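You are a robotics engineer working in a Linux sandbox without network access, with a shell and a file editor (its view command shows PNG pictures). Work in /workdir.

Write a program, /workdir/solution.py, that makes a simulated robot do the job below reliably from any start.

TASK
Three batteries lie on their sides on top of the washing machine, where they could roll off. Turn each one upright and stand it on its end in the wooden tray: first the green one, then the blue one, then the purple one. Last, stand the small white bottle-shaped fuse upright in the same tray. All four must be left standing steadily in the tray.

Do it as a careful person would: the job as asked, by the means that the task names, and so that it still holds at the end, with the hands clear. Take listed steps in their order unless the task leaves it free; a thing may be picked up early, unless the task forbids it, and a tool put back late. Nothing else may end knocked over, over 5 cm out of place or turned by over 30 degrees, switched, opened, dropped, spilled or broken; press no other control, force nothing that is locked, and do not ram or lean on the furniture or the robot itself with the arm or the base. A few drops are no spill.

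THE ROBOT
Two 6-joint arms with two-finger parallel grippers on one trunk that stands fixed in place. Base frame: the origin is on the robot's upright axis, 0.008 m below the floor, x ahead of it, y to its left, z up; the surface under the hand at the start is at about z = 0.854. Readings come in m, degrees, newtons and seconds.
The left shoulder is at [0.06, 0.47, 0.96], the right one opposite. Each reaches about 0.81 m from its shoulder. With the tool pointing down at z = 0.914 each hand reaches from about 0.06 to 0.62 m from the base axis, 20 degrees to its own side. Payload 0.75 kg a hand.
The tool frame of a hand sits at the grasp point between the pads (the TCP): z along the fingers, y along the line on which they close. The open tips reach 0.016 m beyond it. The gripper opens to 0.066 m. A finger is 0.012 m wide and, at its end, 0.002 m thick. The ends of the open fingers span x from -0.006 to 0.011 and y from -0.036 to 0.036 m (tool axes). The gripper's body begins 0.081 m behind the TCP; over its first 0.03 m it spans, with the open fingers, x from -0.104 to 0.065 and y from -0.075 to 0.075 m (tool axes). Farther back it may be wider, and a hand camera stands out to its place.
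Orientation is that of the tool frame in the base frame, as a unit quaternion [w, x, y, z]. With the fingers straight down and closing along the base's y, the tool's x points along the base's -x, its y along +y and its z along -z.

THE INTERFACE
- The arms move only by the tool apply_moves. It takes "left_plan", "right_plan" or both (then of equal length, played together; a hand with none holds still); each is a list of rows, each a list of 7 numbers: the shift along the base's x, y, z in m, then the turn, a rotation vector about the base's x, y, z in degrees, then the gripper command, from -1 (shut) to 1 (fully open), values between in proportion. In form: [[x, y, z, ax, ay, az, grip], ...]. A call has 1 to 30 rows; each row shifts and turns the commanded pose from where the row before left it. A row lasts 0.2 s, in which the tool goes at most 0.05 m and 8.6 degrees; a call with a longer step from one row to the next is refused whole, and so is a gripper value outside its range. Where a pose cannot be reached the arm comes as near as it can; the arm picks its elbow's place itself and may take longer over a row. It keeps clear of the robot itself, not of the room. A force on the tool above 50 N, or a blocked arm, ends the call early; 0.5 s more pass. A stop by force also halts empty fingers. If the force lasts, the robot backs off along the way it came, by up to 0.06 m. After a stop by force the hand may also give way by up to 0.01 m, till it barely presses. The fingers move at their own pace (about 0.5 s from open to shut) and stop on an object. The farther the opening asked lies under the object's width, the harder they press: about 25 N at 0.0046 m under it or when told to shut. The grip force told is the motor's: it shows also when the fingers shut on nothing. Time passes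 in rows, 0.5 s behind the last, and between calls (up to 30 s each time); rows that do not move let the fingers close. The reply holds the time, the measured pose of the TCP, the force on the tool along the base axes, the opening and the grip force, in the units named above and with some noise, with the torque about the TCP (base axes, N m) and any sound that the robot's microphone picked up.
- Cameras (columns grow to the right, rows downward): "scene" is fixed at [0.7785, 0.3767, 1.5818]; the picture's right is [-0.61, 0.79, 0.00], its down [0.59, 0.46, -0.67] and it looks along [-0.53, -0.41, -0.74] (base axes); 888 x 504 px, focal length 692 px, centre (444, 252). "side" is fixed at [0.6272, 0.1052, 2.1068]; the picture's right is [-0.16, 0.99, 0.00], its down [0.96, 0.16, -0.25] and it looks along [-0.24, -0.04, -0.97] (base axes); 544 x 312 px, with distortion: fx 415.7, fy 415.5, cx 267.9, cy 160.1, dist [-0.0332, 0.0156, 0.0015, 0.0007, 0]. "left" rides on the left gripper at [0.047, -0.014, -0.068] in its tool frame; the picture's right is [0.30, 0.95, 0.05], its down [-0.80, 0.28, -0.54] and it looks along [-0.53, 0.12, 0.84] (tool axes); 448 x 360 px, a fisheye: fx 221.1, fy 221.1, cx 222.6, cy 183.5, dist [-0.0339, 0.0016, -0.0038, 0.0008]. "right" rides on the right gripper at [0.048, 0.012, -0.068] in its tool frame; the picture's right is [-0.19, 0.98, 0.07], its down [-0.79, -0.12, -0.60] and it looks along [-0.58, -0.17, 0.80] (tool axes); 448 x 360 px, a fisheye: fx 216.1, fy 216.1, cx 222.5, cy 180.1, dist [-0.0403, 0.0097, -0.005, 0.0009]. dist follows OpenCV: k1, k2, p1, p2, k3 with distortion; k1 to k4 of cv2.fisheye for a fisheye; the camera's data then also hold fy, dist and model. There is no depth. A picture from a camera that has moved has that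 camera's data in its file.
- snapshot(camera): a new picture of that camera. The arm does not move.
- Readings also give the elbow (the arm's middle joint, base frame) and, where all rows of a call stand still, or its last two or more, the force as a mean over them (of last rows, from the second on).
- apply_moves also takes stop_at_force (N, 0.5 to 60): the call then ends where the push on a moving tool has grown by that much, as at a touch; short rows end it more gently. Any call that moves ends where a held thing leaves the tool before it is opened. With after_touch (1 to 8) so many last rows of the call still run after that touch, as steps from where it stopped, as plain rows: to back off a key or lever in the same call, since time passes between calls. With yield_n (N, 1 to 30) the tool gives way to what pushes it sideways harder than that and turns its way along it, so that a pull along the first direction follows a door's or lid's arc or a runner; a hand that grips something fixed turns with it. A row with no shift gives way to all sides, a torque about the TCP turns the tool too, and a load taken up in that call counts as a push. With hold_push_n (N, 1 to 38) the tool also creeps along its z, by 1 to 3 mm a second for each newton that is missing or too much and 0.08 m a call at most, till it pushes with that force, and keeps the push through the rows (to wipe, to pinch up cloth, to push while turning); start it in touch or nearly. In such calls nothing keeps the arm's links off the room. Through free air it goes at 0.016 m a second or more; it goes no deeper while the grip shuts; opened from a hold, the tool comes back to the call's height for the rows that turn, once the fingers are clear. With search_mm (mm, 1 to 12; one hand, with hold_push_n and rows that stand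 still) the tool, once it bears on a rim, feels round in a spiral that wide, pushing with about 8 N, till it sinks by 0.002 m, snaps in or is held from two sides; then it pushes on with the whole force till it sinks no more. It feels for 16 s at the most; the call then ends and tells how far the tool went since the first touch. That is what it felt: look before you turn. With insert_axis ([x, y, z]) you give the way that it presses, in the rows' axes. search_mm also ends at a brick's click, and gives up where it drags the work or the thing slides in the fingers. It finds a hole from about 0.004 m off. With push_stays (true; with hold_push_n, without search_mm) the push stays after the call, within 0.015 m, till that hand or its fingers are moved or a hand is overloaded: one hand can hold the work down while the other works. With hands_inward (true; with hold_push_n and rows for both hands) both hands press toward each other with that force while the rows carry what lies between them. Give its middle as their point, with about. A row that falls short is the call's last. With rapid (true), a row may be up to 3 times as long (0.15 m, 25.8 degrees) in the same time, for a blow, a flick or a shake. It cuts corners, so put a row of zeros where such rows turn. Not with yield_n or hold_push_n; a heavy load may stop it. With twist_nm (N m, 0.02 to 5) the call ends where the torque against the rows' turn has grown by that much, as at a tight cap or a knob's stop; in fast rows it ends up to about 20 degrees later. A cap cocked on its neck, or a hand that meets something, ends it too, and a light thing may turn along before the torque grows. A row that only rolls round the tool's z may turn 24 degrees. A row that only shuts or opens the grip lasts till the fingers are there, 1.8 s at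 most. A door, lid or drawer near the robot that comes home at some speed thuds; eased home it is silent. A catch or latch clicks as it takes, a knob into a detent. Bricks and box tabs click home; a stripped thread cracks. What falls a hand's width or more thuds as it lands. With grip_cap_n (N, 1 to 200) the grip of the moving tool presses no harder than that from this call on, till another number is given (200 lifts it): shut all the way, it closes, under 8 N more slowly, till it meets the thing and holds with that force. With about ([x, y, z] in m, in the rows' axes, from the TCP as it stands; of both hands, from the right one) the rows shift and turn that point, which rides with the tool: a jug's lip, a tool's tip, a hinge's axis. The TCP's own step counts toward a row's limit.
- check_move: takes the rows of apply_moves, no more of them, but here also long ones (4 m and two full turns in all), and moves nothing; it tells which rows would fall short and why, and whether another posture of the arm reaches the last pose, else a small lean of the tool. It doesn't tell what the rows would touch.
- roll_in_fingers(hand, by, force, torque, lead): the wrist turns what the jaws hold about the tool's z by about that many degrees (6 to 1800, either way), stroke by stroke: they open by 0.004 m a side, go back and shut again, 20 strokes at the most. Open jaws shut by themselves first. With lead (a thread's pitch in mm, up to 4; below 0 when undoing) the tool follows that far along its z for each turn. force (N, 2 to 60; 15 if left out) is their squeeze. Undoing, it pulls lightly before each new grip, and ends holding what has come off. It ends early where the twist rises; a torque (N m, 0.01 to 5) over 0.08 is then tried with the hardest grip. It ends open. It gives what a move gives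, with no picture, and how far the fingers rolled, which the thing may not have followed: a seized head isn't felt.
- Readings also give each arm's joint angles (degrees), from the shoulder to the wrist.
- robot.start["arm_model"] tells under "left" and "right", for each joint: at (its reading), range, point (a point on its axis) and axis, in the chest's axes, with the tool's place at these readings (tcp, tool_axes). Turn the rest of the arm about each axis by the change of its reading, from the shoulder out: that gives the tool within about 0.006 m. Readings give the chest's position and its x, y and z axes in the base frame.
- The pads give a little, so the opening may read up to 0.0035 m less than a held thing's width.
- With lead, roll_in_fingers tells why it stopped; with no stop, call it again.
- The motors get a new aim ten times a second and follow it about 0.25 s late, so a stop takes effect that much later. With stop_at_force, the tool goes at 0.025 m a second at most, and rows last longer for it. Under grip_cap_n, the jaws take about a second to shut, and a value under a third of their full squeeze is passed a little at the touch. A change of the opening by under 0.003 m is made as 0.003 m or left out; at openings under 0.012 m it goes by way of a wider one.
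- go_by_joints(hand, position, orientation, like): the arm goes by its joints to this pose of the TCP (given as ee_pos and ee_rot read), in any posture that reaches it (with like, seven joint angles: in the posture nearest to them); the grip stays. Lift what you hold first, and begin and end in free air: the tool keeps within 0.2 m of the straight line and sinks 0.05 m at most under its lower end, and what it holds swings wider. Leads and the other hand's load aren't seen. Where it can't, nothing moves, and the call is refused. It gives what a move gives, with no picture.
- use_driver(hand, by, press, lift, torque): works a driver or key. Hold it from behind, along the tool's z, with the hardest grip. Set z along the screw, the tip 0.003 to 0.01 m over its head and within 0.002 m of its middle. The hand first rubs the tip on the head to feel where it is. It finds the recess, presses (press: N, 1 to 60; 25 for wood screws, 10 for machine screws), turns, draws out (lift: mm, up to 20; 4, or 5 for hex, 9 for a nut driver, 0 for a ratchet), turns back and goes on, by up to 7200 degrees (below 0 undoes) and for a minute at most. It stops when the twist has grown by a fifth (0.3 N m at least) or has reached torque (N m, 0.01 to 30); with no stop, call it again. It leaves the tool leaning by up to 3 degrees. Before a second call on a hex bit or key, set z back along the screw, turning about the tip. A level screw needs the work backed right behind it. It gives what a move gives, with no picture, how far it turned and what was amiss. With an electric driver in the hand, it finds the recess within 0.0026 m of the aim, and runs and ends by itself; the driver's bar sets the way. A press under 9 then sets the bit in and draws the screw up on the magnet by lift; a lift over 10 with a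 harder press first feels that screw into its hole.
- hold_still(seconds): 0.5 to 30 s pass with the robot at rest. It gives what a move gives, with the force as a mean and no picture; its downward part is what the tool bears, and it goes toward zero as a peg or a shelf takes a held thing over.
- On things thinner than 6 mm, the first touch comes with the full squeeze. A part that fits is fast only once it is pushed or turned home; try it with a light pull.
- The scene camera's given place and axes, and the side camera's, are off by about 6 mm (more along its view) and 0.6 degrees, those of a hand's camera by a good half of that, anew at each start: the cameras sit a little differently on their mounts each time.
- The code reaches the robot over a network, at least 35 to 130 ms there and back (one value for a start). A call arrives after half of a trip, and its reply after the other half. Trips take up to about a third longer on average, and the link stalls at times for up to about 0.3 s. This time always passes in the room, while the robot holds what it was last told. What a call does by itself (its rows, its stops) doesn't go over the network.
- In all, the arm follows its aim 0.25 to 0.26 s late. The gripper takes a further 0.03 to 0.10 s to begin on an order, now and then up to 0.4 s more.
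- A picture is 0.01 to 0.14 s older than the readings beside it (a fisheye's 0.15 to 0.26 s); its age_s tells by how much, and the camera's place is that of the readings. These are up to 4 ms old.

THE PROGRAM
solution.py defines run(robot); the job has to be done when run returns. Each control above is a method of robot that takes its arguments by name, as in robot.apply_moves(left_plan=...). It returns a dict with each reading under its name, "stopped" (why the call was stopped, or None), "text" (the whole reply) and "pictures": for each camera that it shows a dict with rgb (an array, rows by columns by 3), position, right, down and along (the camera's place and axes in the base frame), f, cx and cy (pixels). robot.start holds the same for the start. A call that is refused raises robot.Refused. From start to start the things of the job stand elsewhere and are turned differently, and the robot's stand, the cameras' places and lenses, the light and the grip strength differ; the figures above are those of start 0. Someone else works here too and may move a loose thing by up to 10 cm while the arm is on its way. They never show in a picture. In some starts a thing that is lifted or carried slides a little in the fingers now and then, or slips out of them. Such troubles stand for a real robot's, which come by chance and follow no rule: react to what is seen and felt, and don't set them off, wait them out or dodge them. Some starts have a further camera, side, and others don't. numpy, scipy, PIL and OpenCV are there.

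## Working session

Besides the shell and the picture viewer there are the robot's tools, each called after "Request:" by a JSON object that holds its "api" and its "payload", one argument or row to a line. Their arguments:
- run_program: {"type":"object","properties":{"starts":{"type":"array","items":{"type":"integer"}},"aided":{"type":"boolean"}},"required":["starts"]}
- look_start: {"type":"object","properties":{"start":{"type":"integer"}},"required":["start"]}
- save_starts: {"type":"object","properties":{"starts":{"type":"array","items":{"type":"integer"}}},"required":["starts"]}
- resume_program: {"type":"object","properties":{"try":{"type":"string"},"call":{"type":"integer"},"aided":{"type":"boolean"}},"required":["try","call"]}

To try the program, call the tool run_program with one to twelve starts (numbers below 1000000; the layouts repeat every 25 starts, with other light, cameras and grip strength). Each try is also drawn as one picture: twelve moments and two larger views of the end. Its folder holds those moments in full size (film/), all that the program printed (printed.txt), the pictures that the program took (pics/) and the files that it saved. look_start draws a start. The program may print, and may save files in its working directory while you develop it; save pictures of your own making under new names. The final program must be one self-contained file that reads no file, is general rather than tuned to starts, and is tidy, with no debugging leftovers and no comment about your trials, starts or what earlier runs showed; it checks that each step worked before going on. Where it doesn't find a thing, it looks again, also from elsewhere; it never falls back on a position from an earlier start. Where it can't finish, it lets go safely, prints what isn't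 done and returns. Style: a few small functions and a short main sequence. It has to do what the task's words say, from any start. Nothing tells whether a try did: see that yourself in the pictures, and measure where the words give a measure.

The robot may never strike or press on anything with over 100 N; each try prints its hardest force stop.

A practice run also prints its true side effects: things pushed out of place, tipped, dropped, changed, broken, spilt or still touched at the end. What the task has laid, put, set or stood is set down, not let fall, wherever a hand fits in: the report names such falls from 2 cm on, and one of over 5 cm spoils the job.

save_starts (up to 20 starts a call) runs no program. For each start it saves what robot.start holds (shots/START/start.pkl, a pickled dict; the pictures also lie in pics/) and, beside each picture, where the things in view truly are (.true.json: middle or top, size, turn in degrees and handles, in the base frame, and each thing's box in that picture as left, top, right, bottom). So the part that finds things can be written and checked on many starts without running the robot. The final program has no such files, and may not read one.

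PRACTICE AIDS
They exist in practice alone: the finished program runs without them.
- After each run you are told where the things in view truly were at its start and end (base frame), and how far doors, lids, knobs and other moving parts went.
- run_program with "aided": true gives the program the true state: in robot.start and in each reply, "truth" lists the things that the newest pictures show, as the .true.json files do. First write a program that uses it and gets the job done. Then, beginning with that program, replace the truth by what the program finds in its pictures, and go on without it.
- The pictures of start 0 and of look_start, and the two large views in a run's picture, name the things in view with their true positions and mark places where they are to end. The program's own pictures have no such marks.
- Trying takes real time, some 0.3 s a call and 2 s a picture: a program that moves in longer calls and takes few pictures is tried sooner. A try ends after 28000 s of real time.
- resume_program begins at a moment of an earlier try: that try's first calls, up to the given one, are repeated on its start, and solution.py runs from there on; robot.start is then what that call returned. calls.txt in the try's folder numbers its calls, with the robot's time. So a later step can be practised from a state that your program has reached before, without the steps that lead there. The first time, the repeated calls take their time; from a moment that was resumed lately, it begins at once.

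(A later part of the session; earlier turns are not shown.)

Request:
{"api": "run_program", "payload": {
  "starts": [7,8,9,10,11,12,13,14,15,16],
  "aided": true
}}

```text
start 7: the program ran to its end; ended at 367 s after 201 calls; force stops 0; side effects: none; picture: runs/010_start7/film.png
truly, at the start (base frame, m): rechargeable cell middle [0.451, 0.135, 0.856], turned 84.0 degrees; peg tray top [0.537, 0.038, 0.853], turned -90.0 degrees; recycling stand middle [-2.098, -1.514, 0.353], turned -89.0 degrees; rechargeable cell middle [0.365, -0.094, 0.856], turned 179.0 degrees; rechargeable cell middle [0.366, 0.046, 0.856], turned -143.0 degrees; bottle fuse middle [0.408, -0.013, 0.87], turned -73.0 degrees; washing machine power button middle [0.279, -0.187, 0.803], slid to -0.0 (shut 0.0, open 0.003); washing machine program dial middle [0.271, 0.045, 0.8], turned to -24.0 degrees (shut -120.0, open 120.0); washing machine start button middle [0.279, -0.227, 0.803], slid to -0.0 (shut 0.0, open 0.003); soap drawer middle [0.373, 0.228, 0.781], slid to 0.0 (shut 0.0, open 0.19); peg tray middle [0.537, 0.038, 0.861], turned -90.0 degrees; beaker middle [0.692, 0.244, 0.897], turned 56.0 degrees; dryer water tank middle [0.421, -0.475, 0.792], turned -90.0 degrees
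truly, at the end (base frame, m): rechargeable cell middle [0.599, 0.068, 0.878], turned 30.0 degrees; peg tray top [0.537, 0.038, 0.853], turned -90.0 degrees; recycling stand middle [-2.098, -1.514, 0.353], turned -89.0 degrees; rechargeable cell middle [0.599, 0.007, 0.878], turned 69.0 degrees; rechargeable cell middle [0.538, 0.07, 0.878], turned -1.0 degrees; bottle fuse middle [0.478, 0.009, 0.874], turned -67.0 degrees; washing machine start button middle [0.279, -0.227, 0.803], slid to -0.0 (shut 0.0, open 0.003); washing machine power button middle [0.279, -0.187, 0.803], slid to -0.0 (shut 0.0, open 0.003); soap drawer middle [0.373, 0.228, 0.781], slid to 0.0 (shut 0.0, open 0.19); dryer water tank middle [0.421, -0.475, 0.792], turned -90.0 degrees; washing machine program dial middle [0.271, 0.045, 0.8], turned to -24.0 degrees (shut -120.0, open 120.0); peg tray middle [0.537, 0.038, 0.861], turned -90.0 degrees; beaker middle [0.692, 0.244, 0.897], turned 56.0 degrees; tumble dryer program dial middle [0.261, -0.685, 0.797], turned to -100.0 degrees (shut -100.0, open 100.0)
truly, parts that move: washing machine power button slides from 0 (shut) to 3 (open) mm: -0 at the start, -0 to -0 on the way, -0 at the end; washing machine program dial turns from -120 (shut) to 120 (open) degrees: -24 at the start, -24 to -24 on the way, -24 at the end; washing machine start button slides from 0 (shut) to 3 (open) mm: -0 at the start, -0 to -0 on the way, -0 at the end; soap drawer slides from 0 (shut) to 190 (open) mm: 0 at the start, 0 to 0 on the way, 0 at the end; tumble dryer program dial turns from -100 (shut) to 100 (open) degrees: -100 at the start, -100 to -100 on the way, -100 at the end; washing machine door turns from 0 (shut) to 125 (open) degrees: 0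 at the start, 0 to 0 on the way, 0 at the end

start 8: the program ran to its end; ended at 222 s after 134 calls; force stops 0; side effects: none; picture: runs/010_start8/film.png
truly, at the start (base frame, m): rechargeable cell middle [0.377, 0.192, 0.857], turned -65.0 degrees; peg tray top [0.543, 0.096, 0.854], turned -74.0 degrees; rechargeable cell middle [0.407, 0.254, 0.857], turned 162.0 degrees; rechargeable cell middle [0.379, 0.085, 0.857], turned 115.0 degrees; bottle fuse middle [0.548, -0.001, 0.871], turned 11.0 degrees; washing machine power button middle [0.28, -0.118, 0.804], slid to -0.0 (shut 0.0, open 0.003); soap drawer middle [0.368, 0.297, 0.782], slid to 0.0 (shut 0.0, open 0.19); washing machine start button middle [0.28, -0.158, 0.804], slid to -0.0 (shut 0.0, open 0.003); washing machine program dial middle [0.269, 0.114, 0.801], turned to -24.0 degrees (shut -120.0, open 120.0); peg tray middle [0.543, 0.096, 0.863], turned -74.0 degrees; lid middle [0.693, 0.311, 1.099], turned -135.0 degrees; fabric softener middle [0.693, 0.311, 0.982], turned -135.0 degrees
truly, at the end (base frame, m): rechargeable cell middle [0.607, 0.084, 0.879], turned 70.0 degrees; peg tray top [0.544, 0.096, 0.854], turned -74.0 degrees; rechargeable cell middle [0.595, 0.139, 0.879], turned 109.0 degrees; rechargeable cell middle [0.537, 0.126, 0.879], turned 10.0 degrees; bottle fuse middle [0.552, 0.067, 0.875], turned 4.0 degrees; washing machine start button middle [0.28, -0.158, 0.804], slid to -0.0 (shut 0.0, open 0.003); soap drawer middle [0.368, 0.297, 0.782], slid to 0.0 (shut 0.0, open 0.19); dryer water tank middle [0.425, -0.405, 0.793], turned -89.0 degrees; washing machine power button middle [0.28, -0.118, 0.804], slid to -0.0 (shut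 0.0, open 0.003); washing machine program dial middle [0.269, 0.114, 0.801], turned to -24.0 degrees (shut -120.0, open 120.0); peg tray middle [0.544, 0.096, 0.863], turned -74.0 degrees; lid middle [0.693, 0.311, 1.099], turned -135.0 degrees; fabric softener middle [0.693, 0.311, 0.982], turned -135.0 degrees
truly, parts that move: washing machine power button slides from 0 (shut) to 3 (open) mm: -0 at the start, -0 to -0 on the way, -0 at the end; soap drawer slides from 0 (shut) to 190 (open) mm: 0 at the start, 0 to 0 on the way, 0 at the end; washing machine start button slides from 0 (shut) to 3 (open) mm: -0 at the start, -0 to -0 on the way, -0 at the end; washing machine program dial turns from -120 (shut) to 120 (open) degrees: -24 at the start, -24 to -24 on the way, -24 at the end; tumble dryer program dial turns from -100 (shut) to 100 (open) degrees: -100 at the start, -100 to -100 on the way, -100 at the end; washing machine door turns from 0 (shut) to 125 (open) degrees: 0 at the start, 0 to 0 on the way, 0 at the end

start 9: the program ran to its end; ended at 348 s after 201 calls; force stops 0; side effects: none; picture: runs/010_start9/film.png
truly, at the start (base frame, m): rechargeable cell middle [0.41, 0.241, 0.846], turned -147.0 degrees; peg tray top [0.515, 0.126, 0.842], turned -75.0 degrees; rechargeable cell middle [0.343, 0.039, 0.846], turned -5.0 degrees; rechargeable cell middle [0.401, 0.353, 0.846], turned -130.0 degrees; bottle fuse middle [0.353, -0.022, 0.86], turned -61.0 degrees; washing machine power button middle [0.263, -0.109, 0.793], slid to -0.0 (shut 0.0, open 0.003); washing machine program dial middle [0.237, 0.122, 0.79], turned to -24.0 degrees (shut -120.0, open 120.0); washing machine start button middle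 [0.266, -0.148, 0.793], slid to -0.0 (shut 0.0, open 0.003); soap drawer middle [0.323, 0.312, 0.771], slid to 0.0 (shut 0.0, open 0.19); gel for burns tube middle [0.586, 0.339, 0.895], turned -52.0 degrees; peg tray middle [0.515, 0.126, 0.851], turned -75.0 degrees
truly, at the end (base frame, m): rechargeable cell middle [0.583, 0.111, 0.867], turned 21.0 degrees; peg tray top [0.515, 0.126, 0.842], turned -75.0 degrees; rechargeable cell middle [0.568, 0.169, 0.867], turned 120.0 degrees; rechargeable cell middle [0.508, 0.157, 0.867], turned 10.0 degrees; bottle fuse middle [0.525, 0.096, 0.864], turned -93.0 degrees; soap drawer middle [0.323, 0.312, 0.771], slid to 0.0 (shut 0.0, open 0.19); washing machine start button middle [0.266, -0.148, 0.793], slid to -0.0 (shut 0.0, open 0.003); dryer water tank middle [0.427, -0.385, 0.782], turned -85.0 degrees; washing machine power button middle [0.263, -0.109, 0.793], slid to -0.0 (shut 0.0, open 0.003); washing machine program dial middle [0.237, 0.122, 0.79], turned to -24.0 degrees (shut -120.0, open 120.0); gel for burns tube middle [0.586, 0.339, 0.895], turned -52.0 degrees; peg tray middle [0.515, 0.126, 0.851], turned -75.0 degrees; tumble dryer program dial middle [0.285, -0.607, 0.787], turned to -100.0 degrees (shut -100.0, open 100.0)
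truly, parts that move: washing machine power button slides from 0 (shut) to 3 (open) mm: -0 at the start, -0 to -0 on the way, -0 at the end; washing machine program dial turns from -120 (shut) to 120 (open) degrees: -24 at the start, -24 to -24 on the way, -24 at the end; washing machine start button slides from 0 (shut) to 3 (open) mm: -0 at the start, -0 to -0 on the way, -0 at the end; soap drawer slides from 0 (shut) to 190 (open) mm: 0 at the start, 0 to 0 on the way, 0 at the end; tumble dryer program dial turns from -100 (shut) to 100 (open) degrees: -100 at the start, -100 to -100 on the way, -100 at the end; washing machine door turns from 0 (shut) to 125 (open) degrees: 0 at the start, 0 to 0 on the way, 0 at the end
Setback: the green one isn't where it was seen before

start 10: the program ran to its end; ended at 285 s after 164 calls; force stops 0; side effects: none; picture: runs/010_start10/film.png
truly, at the start (base frame, m): rechargeable cell middle [0.409, 0.053, 0.856], turned -108.0 degrees; peg tray top [0.545, -0.029, 0.852], turned -98.0 degrees; rechargeable cell middle [0.422, -0.111, 0.856], turned 109.0 degrees; rechargeable cell middle [0.394, 0.194, 0.856], turned 59.0 degrees; bottle fuse middle [0.405, -0.072, 0.869], turned -141.0 degrees; dryer water tank middle [0.376, -0.518, 0.791], turned -97.0 degrees; washing machine program dial middle [0.297, 0.018, 0.799], turned to -24.0 degrees (shut -120.0, open 120.0); soap drawer middle [0.422, 0.185, 0.781], slid to 0.0 (shut 0.0, open 0.19); peg tray middle [0.545, -0.029, 0.861], turned -98.0 degrees; washing machine power button middle [0.274, -0.213, 0.802], slid to -0.0 (shut 0.0, open 0.003); artificial blossom tree middle [0.465, -0.618, 1.475], turned -96.0 degrees; tumble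 dryer program dial middle [0.19, -0.705, 0.796], turned to -100.0 degrees (shut -100.0, open 100.0)
truly, at the end (base frame, m): rechargeable cell middle [0.607, -0.007, 0.877], turned 40.0 degrees; peg tray top [0.545, -0.029, 0.852], turned -98.0 degrees; rechargeable cell middle [0.598, -0.07, 0.877], turned 150.0 degrees; rechargeable cell middle [0.55, 0.004, 0.877], turned 10.0 degrees; bottle fuse middle [0.541, -0.058, 0.873], turned -63.0 degrees; washing machine start button middle [0.269, -0.253, 0.802], slid to -0.0 (shut 0.0, open 0.003); washing machine power button middle [0.274, -0.213, 0.802], slid to -0.0 (shut 0.0, open 0.003); soap drawer middle [0.422, 0.185, 0.781], slid to 0.0 (shut 0.0, open 0.19); dryer water tank middle [0.376, -0.518, 0.791], turned -97.0 degrees; washing machine program dial middle [0.297, 0.018, 0.799], turned to -24.0 degrees (shut -120.0, open 120.0); peg tray middle [0.545, -0.029, 0.861], turned -98.0 degrees
truly, parts that move: washing machine program dial turns from -120 (shut) to 120 (open) degrees: -24 at the start, -24 to -24 on the way, -24 at the end; soap drawer slides from 0 (shut) to 190 (open) mm: 0 at the start, 0 to 0 on the way, 0 at the end; washing machine power button slides from 0 (shut) to 3 (open) mm: -0 at the start, -0 to -0 on the way, -0 at the end; tumble dryer program dial turns from -100 (shut) to 100 (open) degrees: -100 at the start, -100 to -100 on the way, -100 at the end; washing machine start button slides from 0 (shut) to 3 (open) mm: -0 at the start, -0 to -0 on the way, -0 at the end; washing machine door turns from 0 (shut) to 125 (open) degrees: 0 at the start, 0 to 0 on the way, 0 at the end

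start 11: the program ran to its end; ended at 273 s after 167 calls; force stops 0; side effects: none; picture: runs/010_start11/film.png
truly, at the start (base frame, m): rechargeable cell middle [0.357, 0.279, 0.853], turned 157.0 degrees; peg tray top [0.535, 0.075, 0.849], turned -68.0 degrees; rechargeable cell middle [0.371, 0.079, 0.853], turned -136.0 degrees; rechargeable cell middle [0.393, 0.198, 0.853], turned -165.0 degrees; bottle fuse middle [0.365, -0.017, 0.867], turned -50.0 degrees; washing machine program dial middle [0.267, 0.069, 0.797], turned to -24.0 degrees (shut -120.0, open 120.0); washing machine power button middle [0.286, -0.162, 0.8], slid to -0.0 (shut 0.0, open 0.003); washing machine start button middle [0.288, -0.202, 0.8], slid to -0.0 (shut 0.0, open 0.003); peg tray middle [0.535, 0.075, 0.858], turned -68.0 degrees; soap drawer middle [0.361, 0.256, 0.778], slid to 0.0 (shut 0.0, open 0.19); lid middle [0.778, 0.231, 1.035], turned -133.0 degrees; furniture polish can middle [0.778, 0.231, 0.943], turned -133.0 degrees
truly, at the end (base frame, m): rechargeable cell middle [0.601, 0.067, 0.874], turned 80.0 degrees; peg tray top [0.535, 0.075, 0.849], turned -69.0 degrees; rechargeable cell middle [0.581, 0.126, 0.874], turned 29.0 degrees; rechargeable cell middle [0.524, 0.105, 0.874], turned 20.0 degrees; bottle fuse middle [0.547, 0.049, 0.871], turned -102.0 degrees; washing machine start button middle [0.288, -0.202, 0.8], slid to -0.0 (shut 0.0, open 0.003); washing machine power button middle [0.286, -0.162, 0.8], slid to -0.0 (shut 0.0, open 0.003); soap drawer middle [0.361, 0.256, 0.778], slid to 0.0 (shut 0.0, open 0.19); dryer water tank middle [0.441, -0.444, 0.789], turned -87.0 degrees; washing machine program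 dial middle [0.267, 0.069, 0.797], turned to -24.0 degrees (shut -120.0, open 120.0); peg tray middle [0.535, 0.075, 0.858], turned -69.0 degrees; tumble dryer program dial middle [0.291, -0.661, 0.794], turned to -100.0 degrees (shut -100.0, open 100.0)
truly, parts that move: washing machine program dial turns from -120 (shut) to 120 (open) degrees: -24 at the start, -24 to -24 on the way, -24 at the end; washing machine power button slides from 0 (shut) to 3 (open) mm: -0 at the start, -0 to -0 on the way, -0 at the end; washing machine start button slides from 0 (shut) to 3 (open) mm: -0 at the start, -0 to -0 on the way, -0 at the end; soap drawer slides from 0 (shut) to 190 (open) mm: 0 at the start, 0 to 0 on the way, 0 at the end; tumble dryer program dial turns from -100 (shut) to 100 (open) degrees: -100 at the start, -100 to -100 on the way, -100 at the end; washing machine door turns from 0 (shut) to 125 (open) degrees: 0 at the start, 0 to 0 on the way, 0 at the end
Setback: the left hand doesn't get where it should
Setback: the left hand doesn't get where it should

start 12: the program ran to its end; ended at 282 s after 159 calls; force stops 0; side effects: none; picture: runs/010_start12/film.png
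truly, at the start (base frame, m): rechargeable cell middle [0.449, 0.298, 0.862], turned 179.0 degrees; peg tray top [0.536, 0.061, 0.858], turned -83.0 degrees; rechargeable cell middle [0.384, 0.216, 0.862], turned 78.0 degrees; rechargeable cell middle [0.366, -0.071, 0.862], turned -136.0 degrees; bottle fuse middle [0.564, -0.09, 0.875], turned -95.0 degrees; washing machine program dial middle [0.283, 0.06, 0.805], turned to -24.0 degrees (shut -120.0, open 120.0); washing machine power button middle [0.3, -0.172, 0.808], slid to -0.0 (shut 0.0, open 0.003); washing machine start button middle [0.301, -0.212, 0.808], slid to -0.0 (shut 0.0, open 0.003); soap drawer middle [0.377, 0.246, 0.787], slid to 0.0 (shut 0.0, open 0.19); peg tray middle [0.536, 0.061, 0.867], turned -83.0 degrees
truly, at the end (base frame, m): rechargeable cell middle [0.601, 0.038, 0.883], turned 70.0 degrees; peg tray top [0.536, 0.061, 0.858], turned -83.0 degrees; rechargeable cell middle [0.595, 0.1, 0.883], turned 109.0 degrees; rechargeable cell middle [0.535, 0.092, 0.883], turned 10.0 degrees; bottle fuse middle [0.471, 0.085, 0.879], turned -146.0 degrees; washing machine start button middle [0.301, -0.212, 0.808], slid to -0.0 (shut 0.0, open 0.003); washing machine power button middle [0.3, -0.172, 0.808], slid to -0.0 (shut 0.0, open 0.003); soap drawer middle [0.377, 0.246, 0.787], slid to 0.0 (shut 0.0, open 0.19); dryer water tank middle [0.453, -0.454, 0.797], turned -87.0 degrees; washing machine program dial middle [0.283, 0.06, 0.805], turned to -24.0 degrees (shut -120.0, open 120.0); peg tray middle [0.536, 0.061, 0.867], turned -83.0 degrees; tumble dryer program dial middle [0.302, -0.67, 0.802], turned to -100.0 degrees (shut -100.0, open 100.0)
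truly, parts that move: washing machine program dial turns from -120 (shut) to 120 (open) degrees: -24 at the start, -24 to -24 on the way, -24 at the end; washing machine power button slides from 0 (shut) to 3 (open) mm: -0 at the start, -0 to -0 on the way, -0 at the end; washing machine start button slides from 0 (shut) to 3 (open) mm: -0 at the start, -0 to -0 on the way, -0 at the end; soap drawer slides from 0 (shut) to 190 (open) mm: 0 at the start, 0 to 0 on the way, 0 at the end; tumble dryer program dial turns from -100 (shut) to 100 (open) degrees: -100 at the start, -100 to -100 on the way, -100 at the end; washing machine door turns from 0 (shut) to 125 (open) degrees: 0 at the start, 0 to 0 on the way, 0 at the end
Setback: the left hand doesn't get where it should

start 13: the program ran to its end; ended at 854 s after 469 calls; force stops 0; side effects: spare cell on the floor; peg tray was pushed out of place; picture: runs/010_start13/film.png
truly, at the start (base frame, m): rechargeable cell middle [0.437, -0.046, 0.859], turned 38.0 degrees; peg tray top [0.608, 0.047, 0.855], turned -92.0 degrees; rechargeable cell middle [0.419, 0.293, 0.859], turned 100.0 degrees; rechargeable cell middle [0.452, 0.121, 0.859], turned -144.0 degrees; bottle fuse middle [0.564, -0.045, 0.872], turned -100.0 degrees; washing machine power button middle [0.322, -0.151, 0.805], slid to -0.0 (shut 0.0, open 0.003); washing machine start button middle [0.319, -0.191, 0.805], slid to -0.0 (shut 0.0, open 0.003); washing machine program dial middle [0.335, 0.08, 0.802], turned to -24.0 degrees (shut -120.0, open 120.0); soap drawer middle [0.454, 0.253, 0.784], slid to 0.0 (shut 0.0, open 0.19); peg tray middle [0.608, 0.047, 0.864], turned -92.0 degrees; beaker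 middle [0.704, 0.275, 0.899], turned -78.0 degrees; dryer water tank middle [0.437, -0.452, 0.794], turned -95.0 degrees
truly, at the end (base frame, m): rechargeable cell middle [0.553, 0.145, 0.88], turned 134.0 degrees; peg tray top [0.547, 0.178, 0.855], turned -77.0 degrees; recycling stand middle [-2.166, -1.257, 0.355], turned -94.0 degrees; rechargeable cell middle [0.442, 0.124, 0.859], turned -157.0 degrees; bottle fuse middle [0.564, -0.049, 0.872], turned -100.0 degrees; washing machine start button middle [0.319, -0.191, 0.805], slid to -0.0 (shut 0.0, open 0.003); washing machine power button middle [0.322, -0.151, 0.805], slid to -0.0 (shut 0.0, open 0.003); dryer water tank middle [0.437, -0.452, 0.794], turned -95.0 degrees; soap drawer middle [0.454, 0.253, 0.784], slid to 0.0 (shut 0.0, open 0.19); washing machine program dial middle [0.335, 0.08, 0.802], turned to -24.0 degrees (shut -120.0, open 120.0); peg tray middle [0.547, 0.178, 0.864], turned -77.0 degrees
truly, parts that move: washing machine power button slides from 0 (shut) to 3 (open) mm: -0 at the start, -0 to -0 on the way, -0 at the end; washing machine start button slides from 0 (shut) to 3 (open) mm: -0 at the start, -0 to -0 on the way, -0 at the end; washing machine program dial turns from -120 (shut) to 120 (open) degrees: -24 at the start, -24 to -24 on the way, -24 at the end; soap drawer slides from 0 (shut) to 190 (open) mm: 0 at the start, 0 to 0 on the way, 0 at the end; tumble dryer program dial turns from -100 (shut) to 100 (open) degrees: -100 at the start, -100 to -100 on the way, -100 at the end; washing machine door turns from 0 (shut) to 125 (open) degrees: 0 at the start, 0 to 0 on the way, 0 at the end
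Setback: the tray isn't where it was seen before
Setback: the left hand doesn't get where it should
Setback: the left hand doesn't get where it should
Setback: the left hand doesn't get where it should
Setback: the left hand doesn't get where it should
Setback: the left hand doesn't get where it should
Setback: the left hand doesn't get where it should
Setback: the left hand doesn't get where it should
Setback: the left hand doesn't get where it should
Setback: the left hand doesn't get where it should
Setback: the blue one doesn't lie as it seemed to
Setback: can't find: blue
Setback: can't find: blue
Setback: can't find: blue
Setback: can't find: blue
Setback: can't find: blue
Setback: can't find: blue
Setback: can't find: blue
Setback: can't find: blue
Not done: blue, purple, fuse

start 14: the program ran to its end; ended at 256 s after 147 calls; force stops 0; side effects: none; picture: runs/010_start14/film.png
truly, at the start (base frame, m): rechargeable cell middle [0.392, -0.156, 0.855], turned 111.0 degrees; peg tray top [0.541, -0.043, 0.852], turned -91.0 degrees; rechargeable cell middle [0.47, 0.075, 0.855], turned 170.0 degrees; rechargeable cell middle [0.469, 0.203, 0.855], turned -81.0 degrees; bottle fuse middle [0.496, -0.163, 0.869], turned 26.0 degrees; washing machine program dial middle [0.284, 0.001, 0.799], turned to -24.0 degrees (shut -120.0, open 120.0); washing machine power button middle [0.267, -0.23, 0.802], slid to -0.0 (shut 0.0, open 0.003); washing machine start button middle [0.263, -0.27, 0.802], slid to -0.0 (shut 0.0, open 0.003); soap drawer middle [0.404, 0.172, 0.78], slid to 0.0 (shut 0.0, open 0.19); peg tray middle [0.541, -0.043, 0.861], turned -91.0 degrees
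truly, at the end (base frame, m): rechargeable cell middle [0.601, -0.076, 0.877], turned 171.0 degrees; peg tray top [0.541, -0.043, 0.852], turned -91.0 degrees; rechargeable cell middle [0.601, -0.012, 0.877], turned 31.0 degrees; rechargeable cell middle [0.542, -0.012, 0.877], turned 21.0 degrees; bottle fuse middle [0.54, -0.074, 0.873], turned 27.0 degrees; washing machine start button middle [0.263, -0.27, 0.802], slid to -0.0 (shut 0.0, open 0.003); washing machine power button middle [0.267, -0.23, 0.802], slid to -0.0 (shut 0.0, open 0.003); soap drawer middle [0.404, 0.172, 0.78], slid to 0.0 (shut 0.0, open 0.19); dryer water tank middle [0.379, -0.532, 0.791], turned -95.0 degrees; washing machine program dial middle [0.284, 0.001, 0.799], turned to -24.0 degrees (shut -120.0, open 120.0); peg tray middle [0.541, -0.043, 0.861], turned -91.0 degrees
truly, parts that move: washing machine program dial turns from -120 (shut) to 120 (open) degrees: -24 at the start, -24 to -24 on the way, -24 at the end; washing machine power button slides from 0 (shut) to 3 (open) mm: -0 at the start, -0 to -0 on the way, -0 at the end; washing machine start button slides from 0 (shut) to 3 (open) mm: -0 at the start, -0 to -0 on the way, -0 at the end; soap drawer slides from 0 (shut) to 190 (open) mm: 0 at the start, 0 to 0 on the way, 0 at the end; washing machine door turns from 0 (shut) to 125 (open) degrees: 0 at the start, 0 to 0 on the way, 0 at the end

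start 15: the program ran to its end; ended at 249 s after 140 calls; force stops 0; side effects: none; picture: runs/010_start15/film.png
truly, at the start (base frame, m): rechargeable cell middle [0.385, 0.178, 0.86], turned 53.0 degrees; peg tray top [0.561, 0.083, 0.856], turned -94.0 degrees; rechargeable cell middle [0.397, 0.05, 0.86], turned -172.0 degrees; rechargeable cell middle [0.375, 0.253, 0.86], turned 57.0 degrees; bottle fuse middle [0.432, -0.107, 0.874], turned -158.0 degrees; washing machine power button middle [0.307, -0.136, 0.807], slid to -0.0 (shut 0.0, open 0.003); washing machine start button middle [0.306, -0.176, 0.807], slid to -0.0 (shut 0.0, open 0.003); washing machine program dial middle [0.304, 0.096, 0.804], turned to -24.0 degrees (shut -120.0, open 120.0); peg tray middle [0.561, 0.083, 0.865], turned -94.0 degrees; soap drawer middle [0.41, 0.277, 0.785], slid to 0.0 (shut 0.0, open 0.19); box of plasters middle [0.647, 0.304, 0.905], turned -30.0 degrees; dryer water tank middle [0.443, -0.427, 0.796], turned -91.0 degrees; lid middle [0.771, -0.134, 0.968], turned 162.0 degrees; stain powder tub middle [0.771, -0.134, 0.911], turned 162.0 degrees
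truly, at the end (base frame, m): rechargeable cell middle [0.626, 0.108, 0.881], turned 100.0 degrees; peg tray top [0.561, 0.083, 0.856], turned -94.0 degrees; rechargeable cell middle [0.62, 0.049, 0.881], turned 70.0 degrees; rechargeable cell middle [0.564, 0.115, 0.881], turned 0.0 degrees; bottle fuse middle [0.559, 0.055, 0.878], turned 161.0 degrees; washing machine start button middle [0.306, -0.176, 0.807], slid to -0.0 (shut 0.0, open 0.003); washing machine power button middle [0.307, -0.136, 0.807], slid to -0.0 (shut 0.0, open 0.003); soap drawer middle [0.41, 0.277, 0.785], slid to 0.0 (shut 0.0, open 0.19); dryer water tank middle [0.443, -0.427, 0.796], turned -91.0 degrees; washing machine program dial middle [0.304, 0.096, 0.804], turned to -24.0 degrees (shut -120.0, open 120.0); box of plasters middle [0.647, 0.304, 0.905], turned -30.0 degrees; peg tray middle [0.561, 0.083, 0.865], turned -94.0 degrees
truly, parts that move: washing machine power button slides from 0 (shut) to 3 (open) mm: -0 at the start, -0 to -0 on the way, -0 at the end; washing machine start button slides from 0 (shut) to 3 (open) mm: -0 at the start, -0 to -0 on the way, -0 at the end; washing machine program dial turns from -120 (shut) to 120 (open) degrees: -24 at the start, -24 to -24 on the way, -24 at the end; soap drawer slides from 0 (shut) to 190 (open) mm: 0 at the start, 0 to 0 on the way, 0 at the end; tumble dryer program dial turns from -100 (shut) to 100 (open) degrees: -100 at the start, -100 to -100 on the way, -100 at the end; washing machine door turns from 0 (shut) to 125 (open) degrees: 0 at the start, 0 to 0 on the way, 0 at the end

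start 16: the program ran to its end; ended at 269 s after 161 calls; force stops 0; side effects: none; picture: runs/010_start16/film.png
truly, at the start (base frame, m): rechargeable cell middle [0.38, 0.285, 0.856], turned -114.0 degrees; peg tray top [0.548, 0.091, 0.853], turned -75.0 degrees; rechargeable cell middle [0.386, -0.053, 0.856], turned 130.0 degrees; rechargeable cell middle [0.372, 0.165, 0.856], turned -56.0 degrees; bottle fuse middle [0.514, -0.03, 0.87], turned -128.0 degrees; washing machine power button middle [0.312, -0.137, 0.803], slid to -0.0 (shut 0.0, open 0.003); washing machine start button middle [0.315, -0.177, 0.803], slid to -0.0 (shut 0.0, open 0.003); soap drawer middle [0.381, 0.282, 0.781], slid to 0.0 (shut 0.0, open 0.19); washing machine program dial middle [0.29, 0.094, 0.8], turned to -24.0 degrees (shut -120.0, open 120.0); peg tray middle [0.548, 0.091, 0.862], turned -75.0 degrees
truly, at the end (base frame, m): rechargeable cell middle [0.613, 0.077, 0.878], turned 80.0 degrees; peg tray top [0.548, 0.09, 0.853], turned -75.0 degrees; rechargeable cell middle [0.498, 0.046, 0.878], turned 100.0 degrees; rechargeable cell middle [0.539, 0.123, 0.878], turned 21.0 degrees; bottle fuse middle [0.557, 0.062, 0.874], turned -147.0 degrees; washing machine start button middle [0.315, -0.177, 0.803], slid to -0.0 (shut 0.0, open 0.003); soap drawer middle [0.381, 0.282, 0.781], slid to 0.0 (shut 0.0, open 0.19); washing machine power button middle [0.312, -0.137, 0.803], slid to -0.0 (shut 0.0, open 0.003); dryer water tank middle [0.455, -0.423, 0.792], turned -88.0 degrees; washing machine program dial middle [0.29, 0.094, 0.8], turned to -24.0 degrees (shut -120.0, open 120.0); peg tray middle [0.548, 0.09, 0.862], turned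 -75.0 degrees; tumble dryer program dial middle [0.325, -0.636, 0.797], turned to -100.0 degrees (shut -100.0, open 100.0)
truly, parts that move: washing machine power button slides from 0 (shut) to 3 (open) mm: -0 at the start, -0 to -0 on the way, -0 at the end; washing machine start button slides from 0 (shut) to 3 (open) mm: -0 at the start, -0 to -0 on the way, -0 at the end; soap drawer slides from 0 (shut) to 190 (open) mm: 0 at the start, 0 to 0 on the way, 0 at the end; washing machine program dial turns from -120 (shut) to 120 (open) degrees: -24 at the start, -24 to -24 on the way, -24 at the end; tumble dryer program dial turns from -100 (shut) to 100 (open) degrees: -100 at the start, -100 to -100 on the way, -100 at the end; washing machine door turns from 0 (shut) to 125 (open) degrees: 0 at the start, 0 to 0 on the way, 0 at the end
```

```bash
cd /workdir; for r in 11 12; do echo == $r; grep -B9 -A2 ">>" runs/010_start$r/trace.txt | cut -c1-170; done
```

```text
== 11
    set_down/travel l rows 29 err [-2.2 -3.5 -2.0] [2.5 3.1 0.3]
#31 t=131 left set_down/check_load blu 31/31
    in hand [16.0 -0.2 20.9] pivot -122.4 skew 0.3 gap 13.2 at [576.4 119.9 899.8] tilt 3.4 tra 92/105
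    set_down/settle l rows 4 err [2.5 0.0 3.2] [-0.4 -0.5 -0.2]
    set_down/settle l rows 2 err [0.8 -0.2 -0.8] [0.4 -0.1 -0.1]
#32 t=134 left set_down/check_load blu 17/28 blu 21/26
    in hand [10.2 0.2 19.7] pivot -123.5 skew -0.0 gap 13.2 at [582.1 121.4 880.5] tilt 1.1 tra 90/113
    set_down/settle l rows 12 err [1.5 -0.2 8.2] [-0.9 -0.5 0.6]
    set_down/settle l rows 7 err [1.5 -0.3 8.2] [-0.6 -0.3 0.3]
>> Setback: the left hand doesn't get where it should
    recover/rise_to l rows 5 err [-4.7 2.1 -21.9] [1.7 1.6 -0.6]
#33 t=142 scene survey
--
#38 t=150 left set_down/check_load blu 18/25
    in hand [8.3 0.2 18.5] pivot -122.1 skew 0.1 gap 13.2 at [580.7 122.3 905.1] tilt 3.3 tra 63/74
    set_down/settle l rows 7 err [-0.1 -0.0 2.3] [0.1 -0.2 0.3]
    set_down/settle l rows 1 err [0.5 0.3 2.3] [-0.4 -0.3 -0.2]
    set_down/settle l rows 3 err [0.5 0.7 2.3] [0.0 -0.2 -0.2]
#39 t=155 left set_down/check_load blu 20/29
    in hand [9.7 0.2 19.5] pivot -122.2 skew -0.1 gap 13.2 at [580.5 123.9 876.3] tilt 0.3 tra 60/76
    set_down/settle l rows 6 err [0.8 0.0 9.7] [0.2 -0.9 -0.0]
    set_down/settle l rows 8 err [1.8 -0.2 9.4] [0.0 -1.1 -0.0]
>> Setback: the left hand doesn't get where it should
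    recover/rise_to l rows 5 err [-2.8 1.2 -23.4] [0.1 1.9 0.5]
#40 t=162 scene survey
== 12
    travel level max 43
    set_down/travel l rows 20 err [1.6 -2.5 0.1] [0.0 0.9 -0.5]
#31 t=131 left set_down/check_load blu 28/29
    in hand [13.6 -0.1 19.6] pivot -121.4 skew 0.0 gap 13.3 at [594.5 98.0 912.4] tilt 1.0 tra 91/107
    set_down/settle l rows 4 err [-0.5 0.4 -0.1] [-0.2 0.1 -0.0]
#32 t=133 left set_down/check_load blu 21/24 blu 23/24
    in hand [7.9 -0.0 17.7] pivot -121.2 skew -0.1 gap 13.3 at [593.0 100.1 890.2] tilt 0.1 tra 95/125
    set_down/settle l rows 9 err [1.0 -1.4 8.7] [-0.5 -0.6 -0.0]
    set_down/settle l rows 5 err [1.0 -0.6 8.1] [-1.1 -0.5 0.3]
>> Setback: the left hand doesn't get where it should
    recover/rise_to l rows 6 err [-4.4 3.8 -22.3] [2.0 1.5 -0.6]
#33 t=140 scene survey
```

```bash
cd /workdir; grep -n -E "MOVE|>>|SURVEY|set_down" runs/010_start13/trace.txt | cut -c1-190 | head -70
```

```text
9:SURVEY top 856.3 tray [603.5 47.4] 179U s0.0 green [430.8 -41.5] -53 s0.6 blue [407.9 290.3] -171 s1.2 purple [450.8 116.6] 126 s1.0 fuse [560.0 -44.3] 153U s0.0 missing [] clutter 0 spots
49:SURVEY top 851.4 tray [608.6 49.7] 179U s0.0 green [436.5 -39.7] -53 s4.6 blue [412.8 292.1] -170 s2.3 purple [456.0 118.7] 126 s5.3 fuse [564.8 -42.2] 153U s0.0 missing [] clutter 102 sp
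51:MOVE green right cost 12 tilt -39 -> [608.0 20.0]T
64:    set_down/travel r rows 20 err [1.1 1.7 -0.4] [-1.0 1.4 1.9]
65:#21 t=88 right set_down/check_load gre 30/31
67:    set_down/settle r rows 7 err [-0.6 -0.6 -4.0] [-0.5 0.1 -0.1]
68:    set_down/settle r rows 2 err [-0.8 -0.3 -4.1] [-0.2 0.3 -0.1]
69:    set_down/settle r rows 1 err [-0.2 0.6 -2.2] [-0.2 0.0 0.4]
70:#22 t=93 right set_down/check_load gre 28/29
72:    set_down/settle r rows 20 err [-0.1 -1.2 3.0] [0.1 -0.1 0.2]
73:    set_down/settle r rows 4 err [2.1 -1.4 5.7] [0.3 -0.1 -0.6]
74:#23 t=100 right set_down
82:SURVEY top 851.3 tray [609.0 50.4] 179U s0.0 green [606.3 18.1] 47U s6.6 blue [412.9 292.5] -170 s3.3 purple [456.4 119.2] 126 s6.5 fuse [565.3 -41.4] 153U s0.0 missing [] clutter 75 spot
84:MOVE blue left cost 9 tilt -42 -> [610.0 80.0]T
98:    set_down/travel l rows 25 err [-2.0 2.2 -8.5] [2.3 2.7 0.9]
99:#31 t=137 left set_down/check_load blu 30/30
101:>> Setback: the tray isn't where it was seen before
107:SURVEY top 851.2 tray [618.2 21.2] 166U s0.0 green [653.3 29.9] 46 s0.3 blue [666.9 80.9] -33U s3.3 purple [456.7 119.0] 126 s7.2 fuse [565.0 -42.6] 163U s0.0 missing [] clutter 81 spots
112:    set_down/travel l rows 3 err [1.3 -1.0 -4.9] [0.5 -0.5 -0.3]
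113:#37 t=144 left set_down/check_load blu 30/30
115:    set_down/settle l rows 7 err [-0.3 -0.3 4.8] [-0.1 -0.4 -0.5]
116:    set_down/settle l rows 2 err [-0.1 0.2 4.8] [-0.4 -0.1 0.4]
117:    set_down/settle l rows 2 err [0.7 -0.3 4.7] [-0.1 -0.6 -0.1]
118:#38 t=149 left set_down/check_load blu 31/31
120:    set_down/settle l rows 9 err [4.1 -0.9 13.1] [-0.4 -1.1 -0.1]
121:    set_down/settle l rows 8 err [2.1 -0.3 12.2] [-0.9 -1.5 -0.4]
122:>> Setback: the left hand doesn't get where it should
128:SURVEY top 851.3 tray [618.8 20.8] 166U s0.0 green [612.5 -10.8] -44U s0.0 blue [622.2 51.4] 2U s3.3 purple [456.5 119.7] 125 s7.7 fuse [565.2 -42.8] 168U s0.0 missing [] clutter 81 spot
133:    set_down/travel l rows 3 err [-0.9 0.2 -15.3] [0.8 1.1 -0.2]
134:#44 t=161 left set_down/check_load blu 31/31
136:    set_down/settle l rows 5 err [-2.1 0.3 4.7] [-0.2 -0.4 -0.2]
137:    set_down/settle l rows 2 err [-0.9 -0.2 4.7] [-0.2 -0.5 -0.1]
138:    set_down/settle l rows 1 err [1.1 -0.4 4.3] [-0.3 -0.2 0.1]
139:#45 t=166 left set_down/check_load blu 24/24
141:    set_down/settle l rows 10 err [3.2 -1.0 13.5] [-0.4 -1.2 -0.2]
142:    set_down/settle l rows 8 err [3.0 -1.7 12.6] [-0.5 -1.1 -0.4]
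143:>> Setback: the left hand doesn't get where it should
149:SURVEY top 851.2 tray [620.1 19.8] 166U s0.0 green [612.6 -11.4] -46U s0.0 blue [567.4 65.1] 17U s3.3 purple [456.4 119.6] 125 s7.7 fuse [565.2 -43.8] 171U s0.0 missing ['purple'] clutte
154:    set_down/travel l rows 3 err [-2.1 3.4 -20.2] [1.5 1.9 0.4]
155:#51 t=179 left set_down/check_load blu 23/24
157:    set_down/settle l rows 5 err [-0.9 1.0 4.8] [-0.6 -0.3 -0.2]
158:    set_down/settle l rows 2 err [-0.1 -0.3 4.5] [-0.2 -0.6 -0.2]
159:    set_down/settle l rows 1 err [0.6 -1.0 4.8] [-0.1 -0.4 0.1]
160:#52 t=184 left set_down/check_load blu 23/24
162:    set_down/settle l rows 10 err [3.3 -2.4 13.2] [-0.4 -1.0 -0.1]
163:    set_down/settle l rows 7 err [3.1 -2.5 12.8] [-0.4 -1.7 -0.4]
164:>> Setback: the left hand doesn't get where it should
170:SURVEY top 851.2 tray [621.1 18.9] 166U s0.0 green [613.2 -12.2] -52U s0.0 blue [567.0 64.6] 24U s3.3 purple [456.4 119.7] 125 s7.7 fuse [565.2 -44.5] 170U s0.0 missing ['purple'] clutte
175:    set_down/travel l rows 3 err [-1.7 1.4 -16.5] [0.9 1.6 0.4]
176:#58 t=196 left set_down/check_load blu 30/31
178:    set_down/settle l rows 5 err [-0.9 2.4 4.3] [-0.0 -0.2 -0.3]
179:    set_down/settle l rows 2 err [0.5 -0.1 4.1] [-0.3 -0.3 0.3]
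180:    set_down/settle l rows 2 err [1.0 -1.0 3.8] [0.4 -0.7 -0.5]
181:#59 t=201 left set_down/check_load blu 29/32
183:    set_down/settle l rows 8 err [2.5 -1.3 13.5] [-0.9 -1.5 -0.1]
184:    set_down/settle l rows 8 err [2.1 -1.3 12.5] [-0.7 -0.9 -0.4]
185:>> Setback: the left hand doesn't get where it should
191:SURVEY top 851.2 tray [620.8 18.7] 166U s0.0 green [611.2 -11.5] -46U s0.0 blue [567.7 63.5] -0U s3.3 purple [456.4 119.7] 125 s7.7 fuse [565.2 -44.7] 168U s0.0 missing ['purple'] clutte
196:    set_down/travel l rows 3 err [-3.0 1.2 -19.8] [1.0 1.9 -0.1]
197:#65 t=213 left set_down/check_load blu 26/30
199:    set_down/settle l rows 5 err [-0.3 -0.4 4.5] [-0.3 -0.7 0.2]
200:    set_down/settle l rows 2 err [0.5 -1.0 4.4] [0.1 -0.5 -0.4]
201:    set_down/settle l rows 2 err [0.6 -0.7 4.4] [-0.2 -0.5 -0.3]
202:#66 t=218 left set_down/check_load blu 28/30
204:    set_down/settle l rows 9 err [1.5 -0.5 13.6] [-0.5 -1.0 -0.2]
205:    set_down/settle l rows 9 err [3.3 -1.2 13.2] [-0.9 -1.1 0.5]
206:>> Setback: the left hand doesn't get where it should
212:SURVEY top 851.2 tray [620.9 18.4] 166U s0.0 green [611.4 -12.0] -62U s0.0 blue [570.1 62.5] 1U s3.3 purple [456.4 119.7] 125 s7.7 fuse [565.3 -45.2] 169U s0.0 missing ['purple'] clutter
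217:    set_down/travel l rows 4 err [-3.5 3.2 -16.3] [1.1 1.5 0.4]
218:#72 t=230 left set_down/check_load blu 25/27
```

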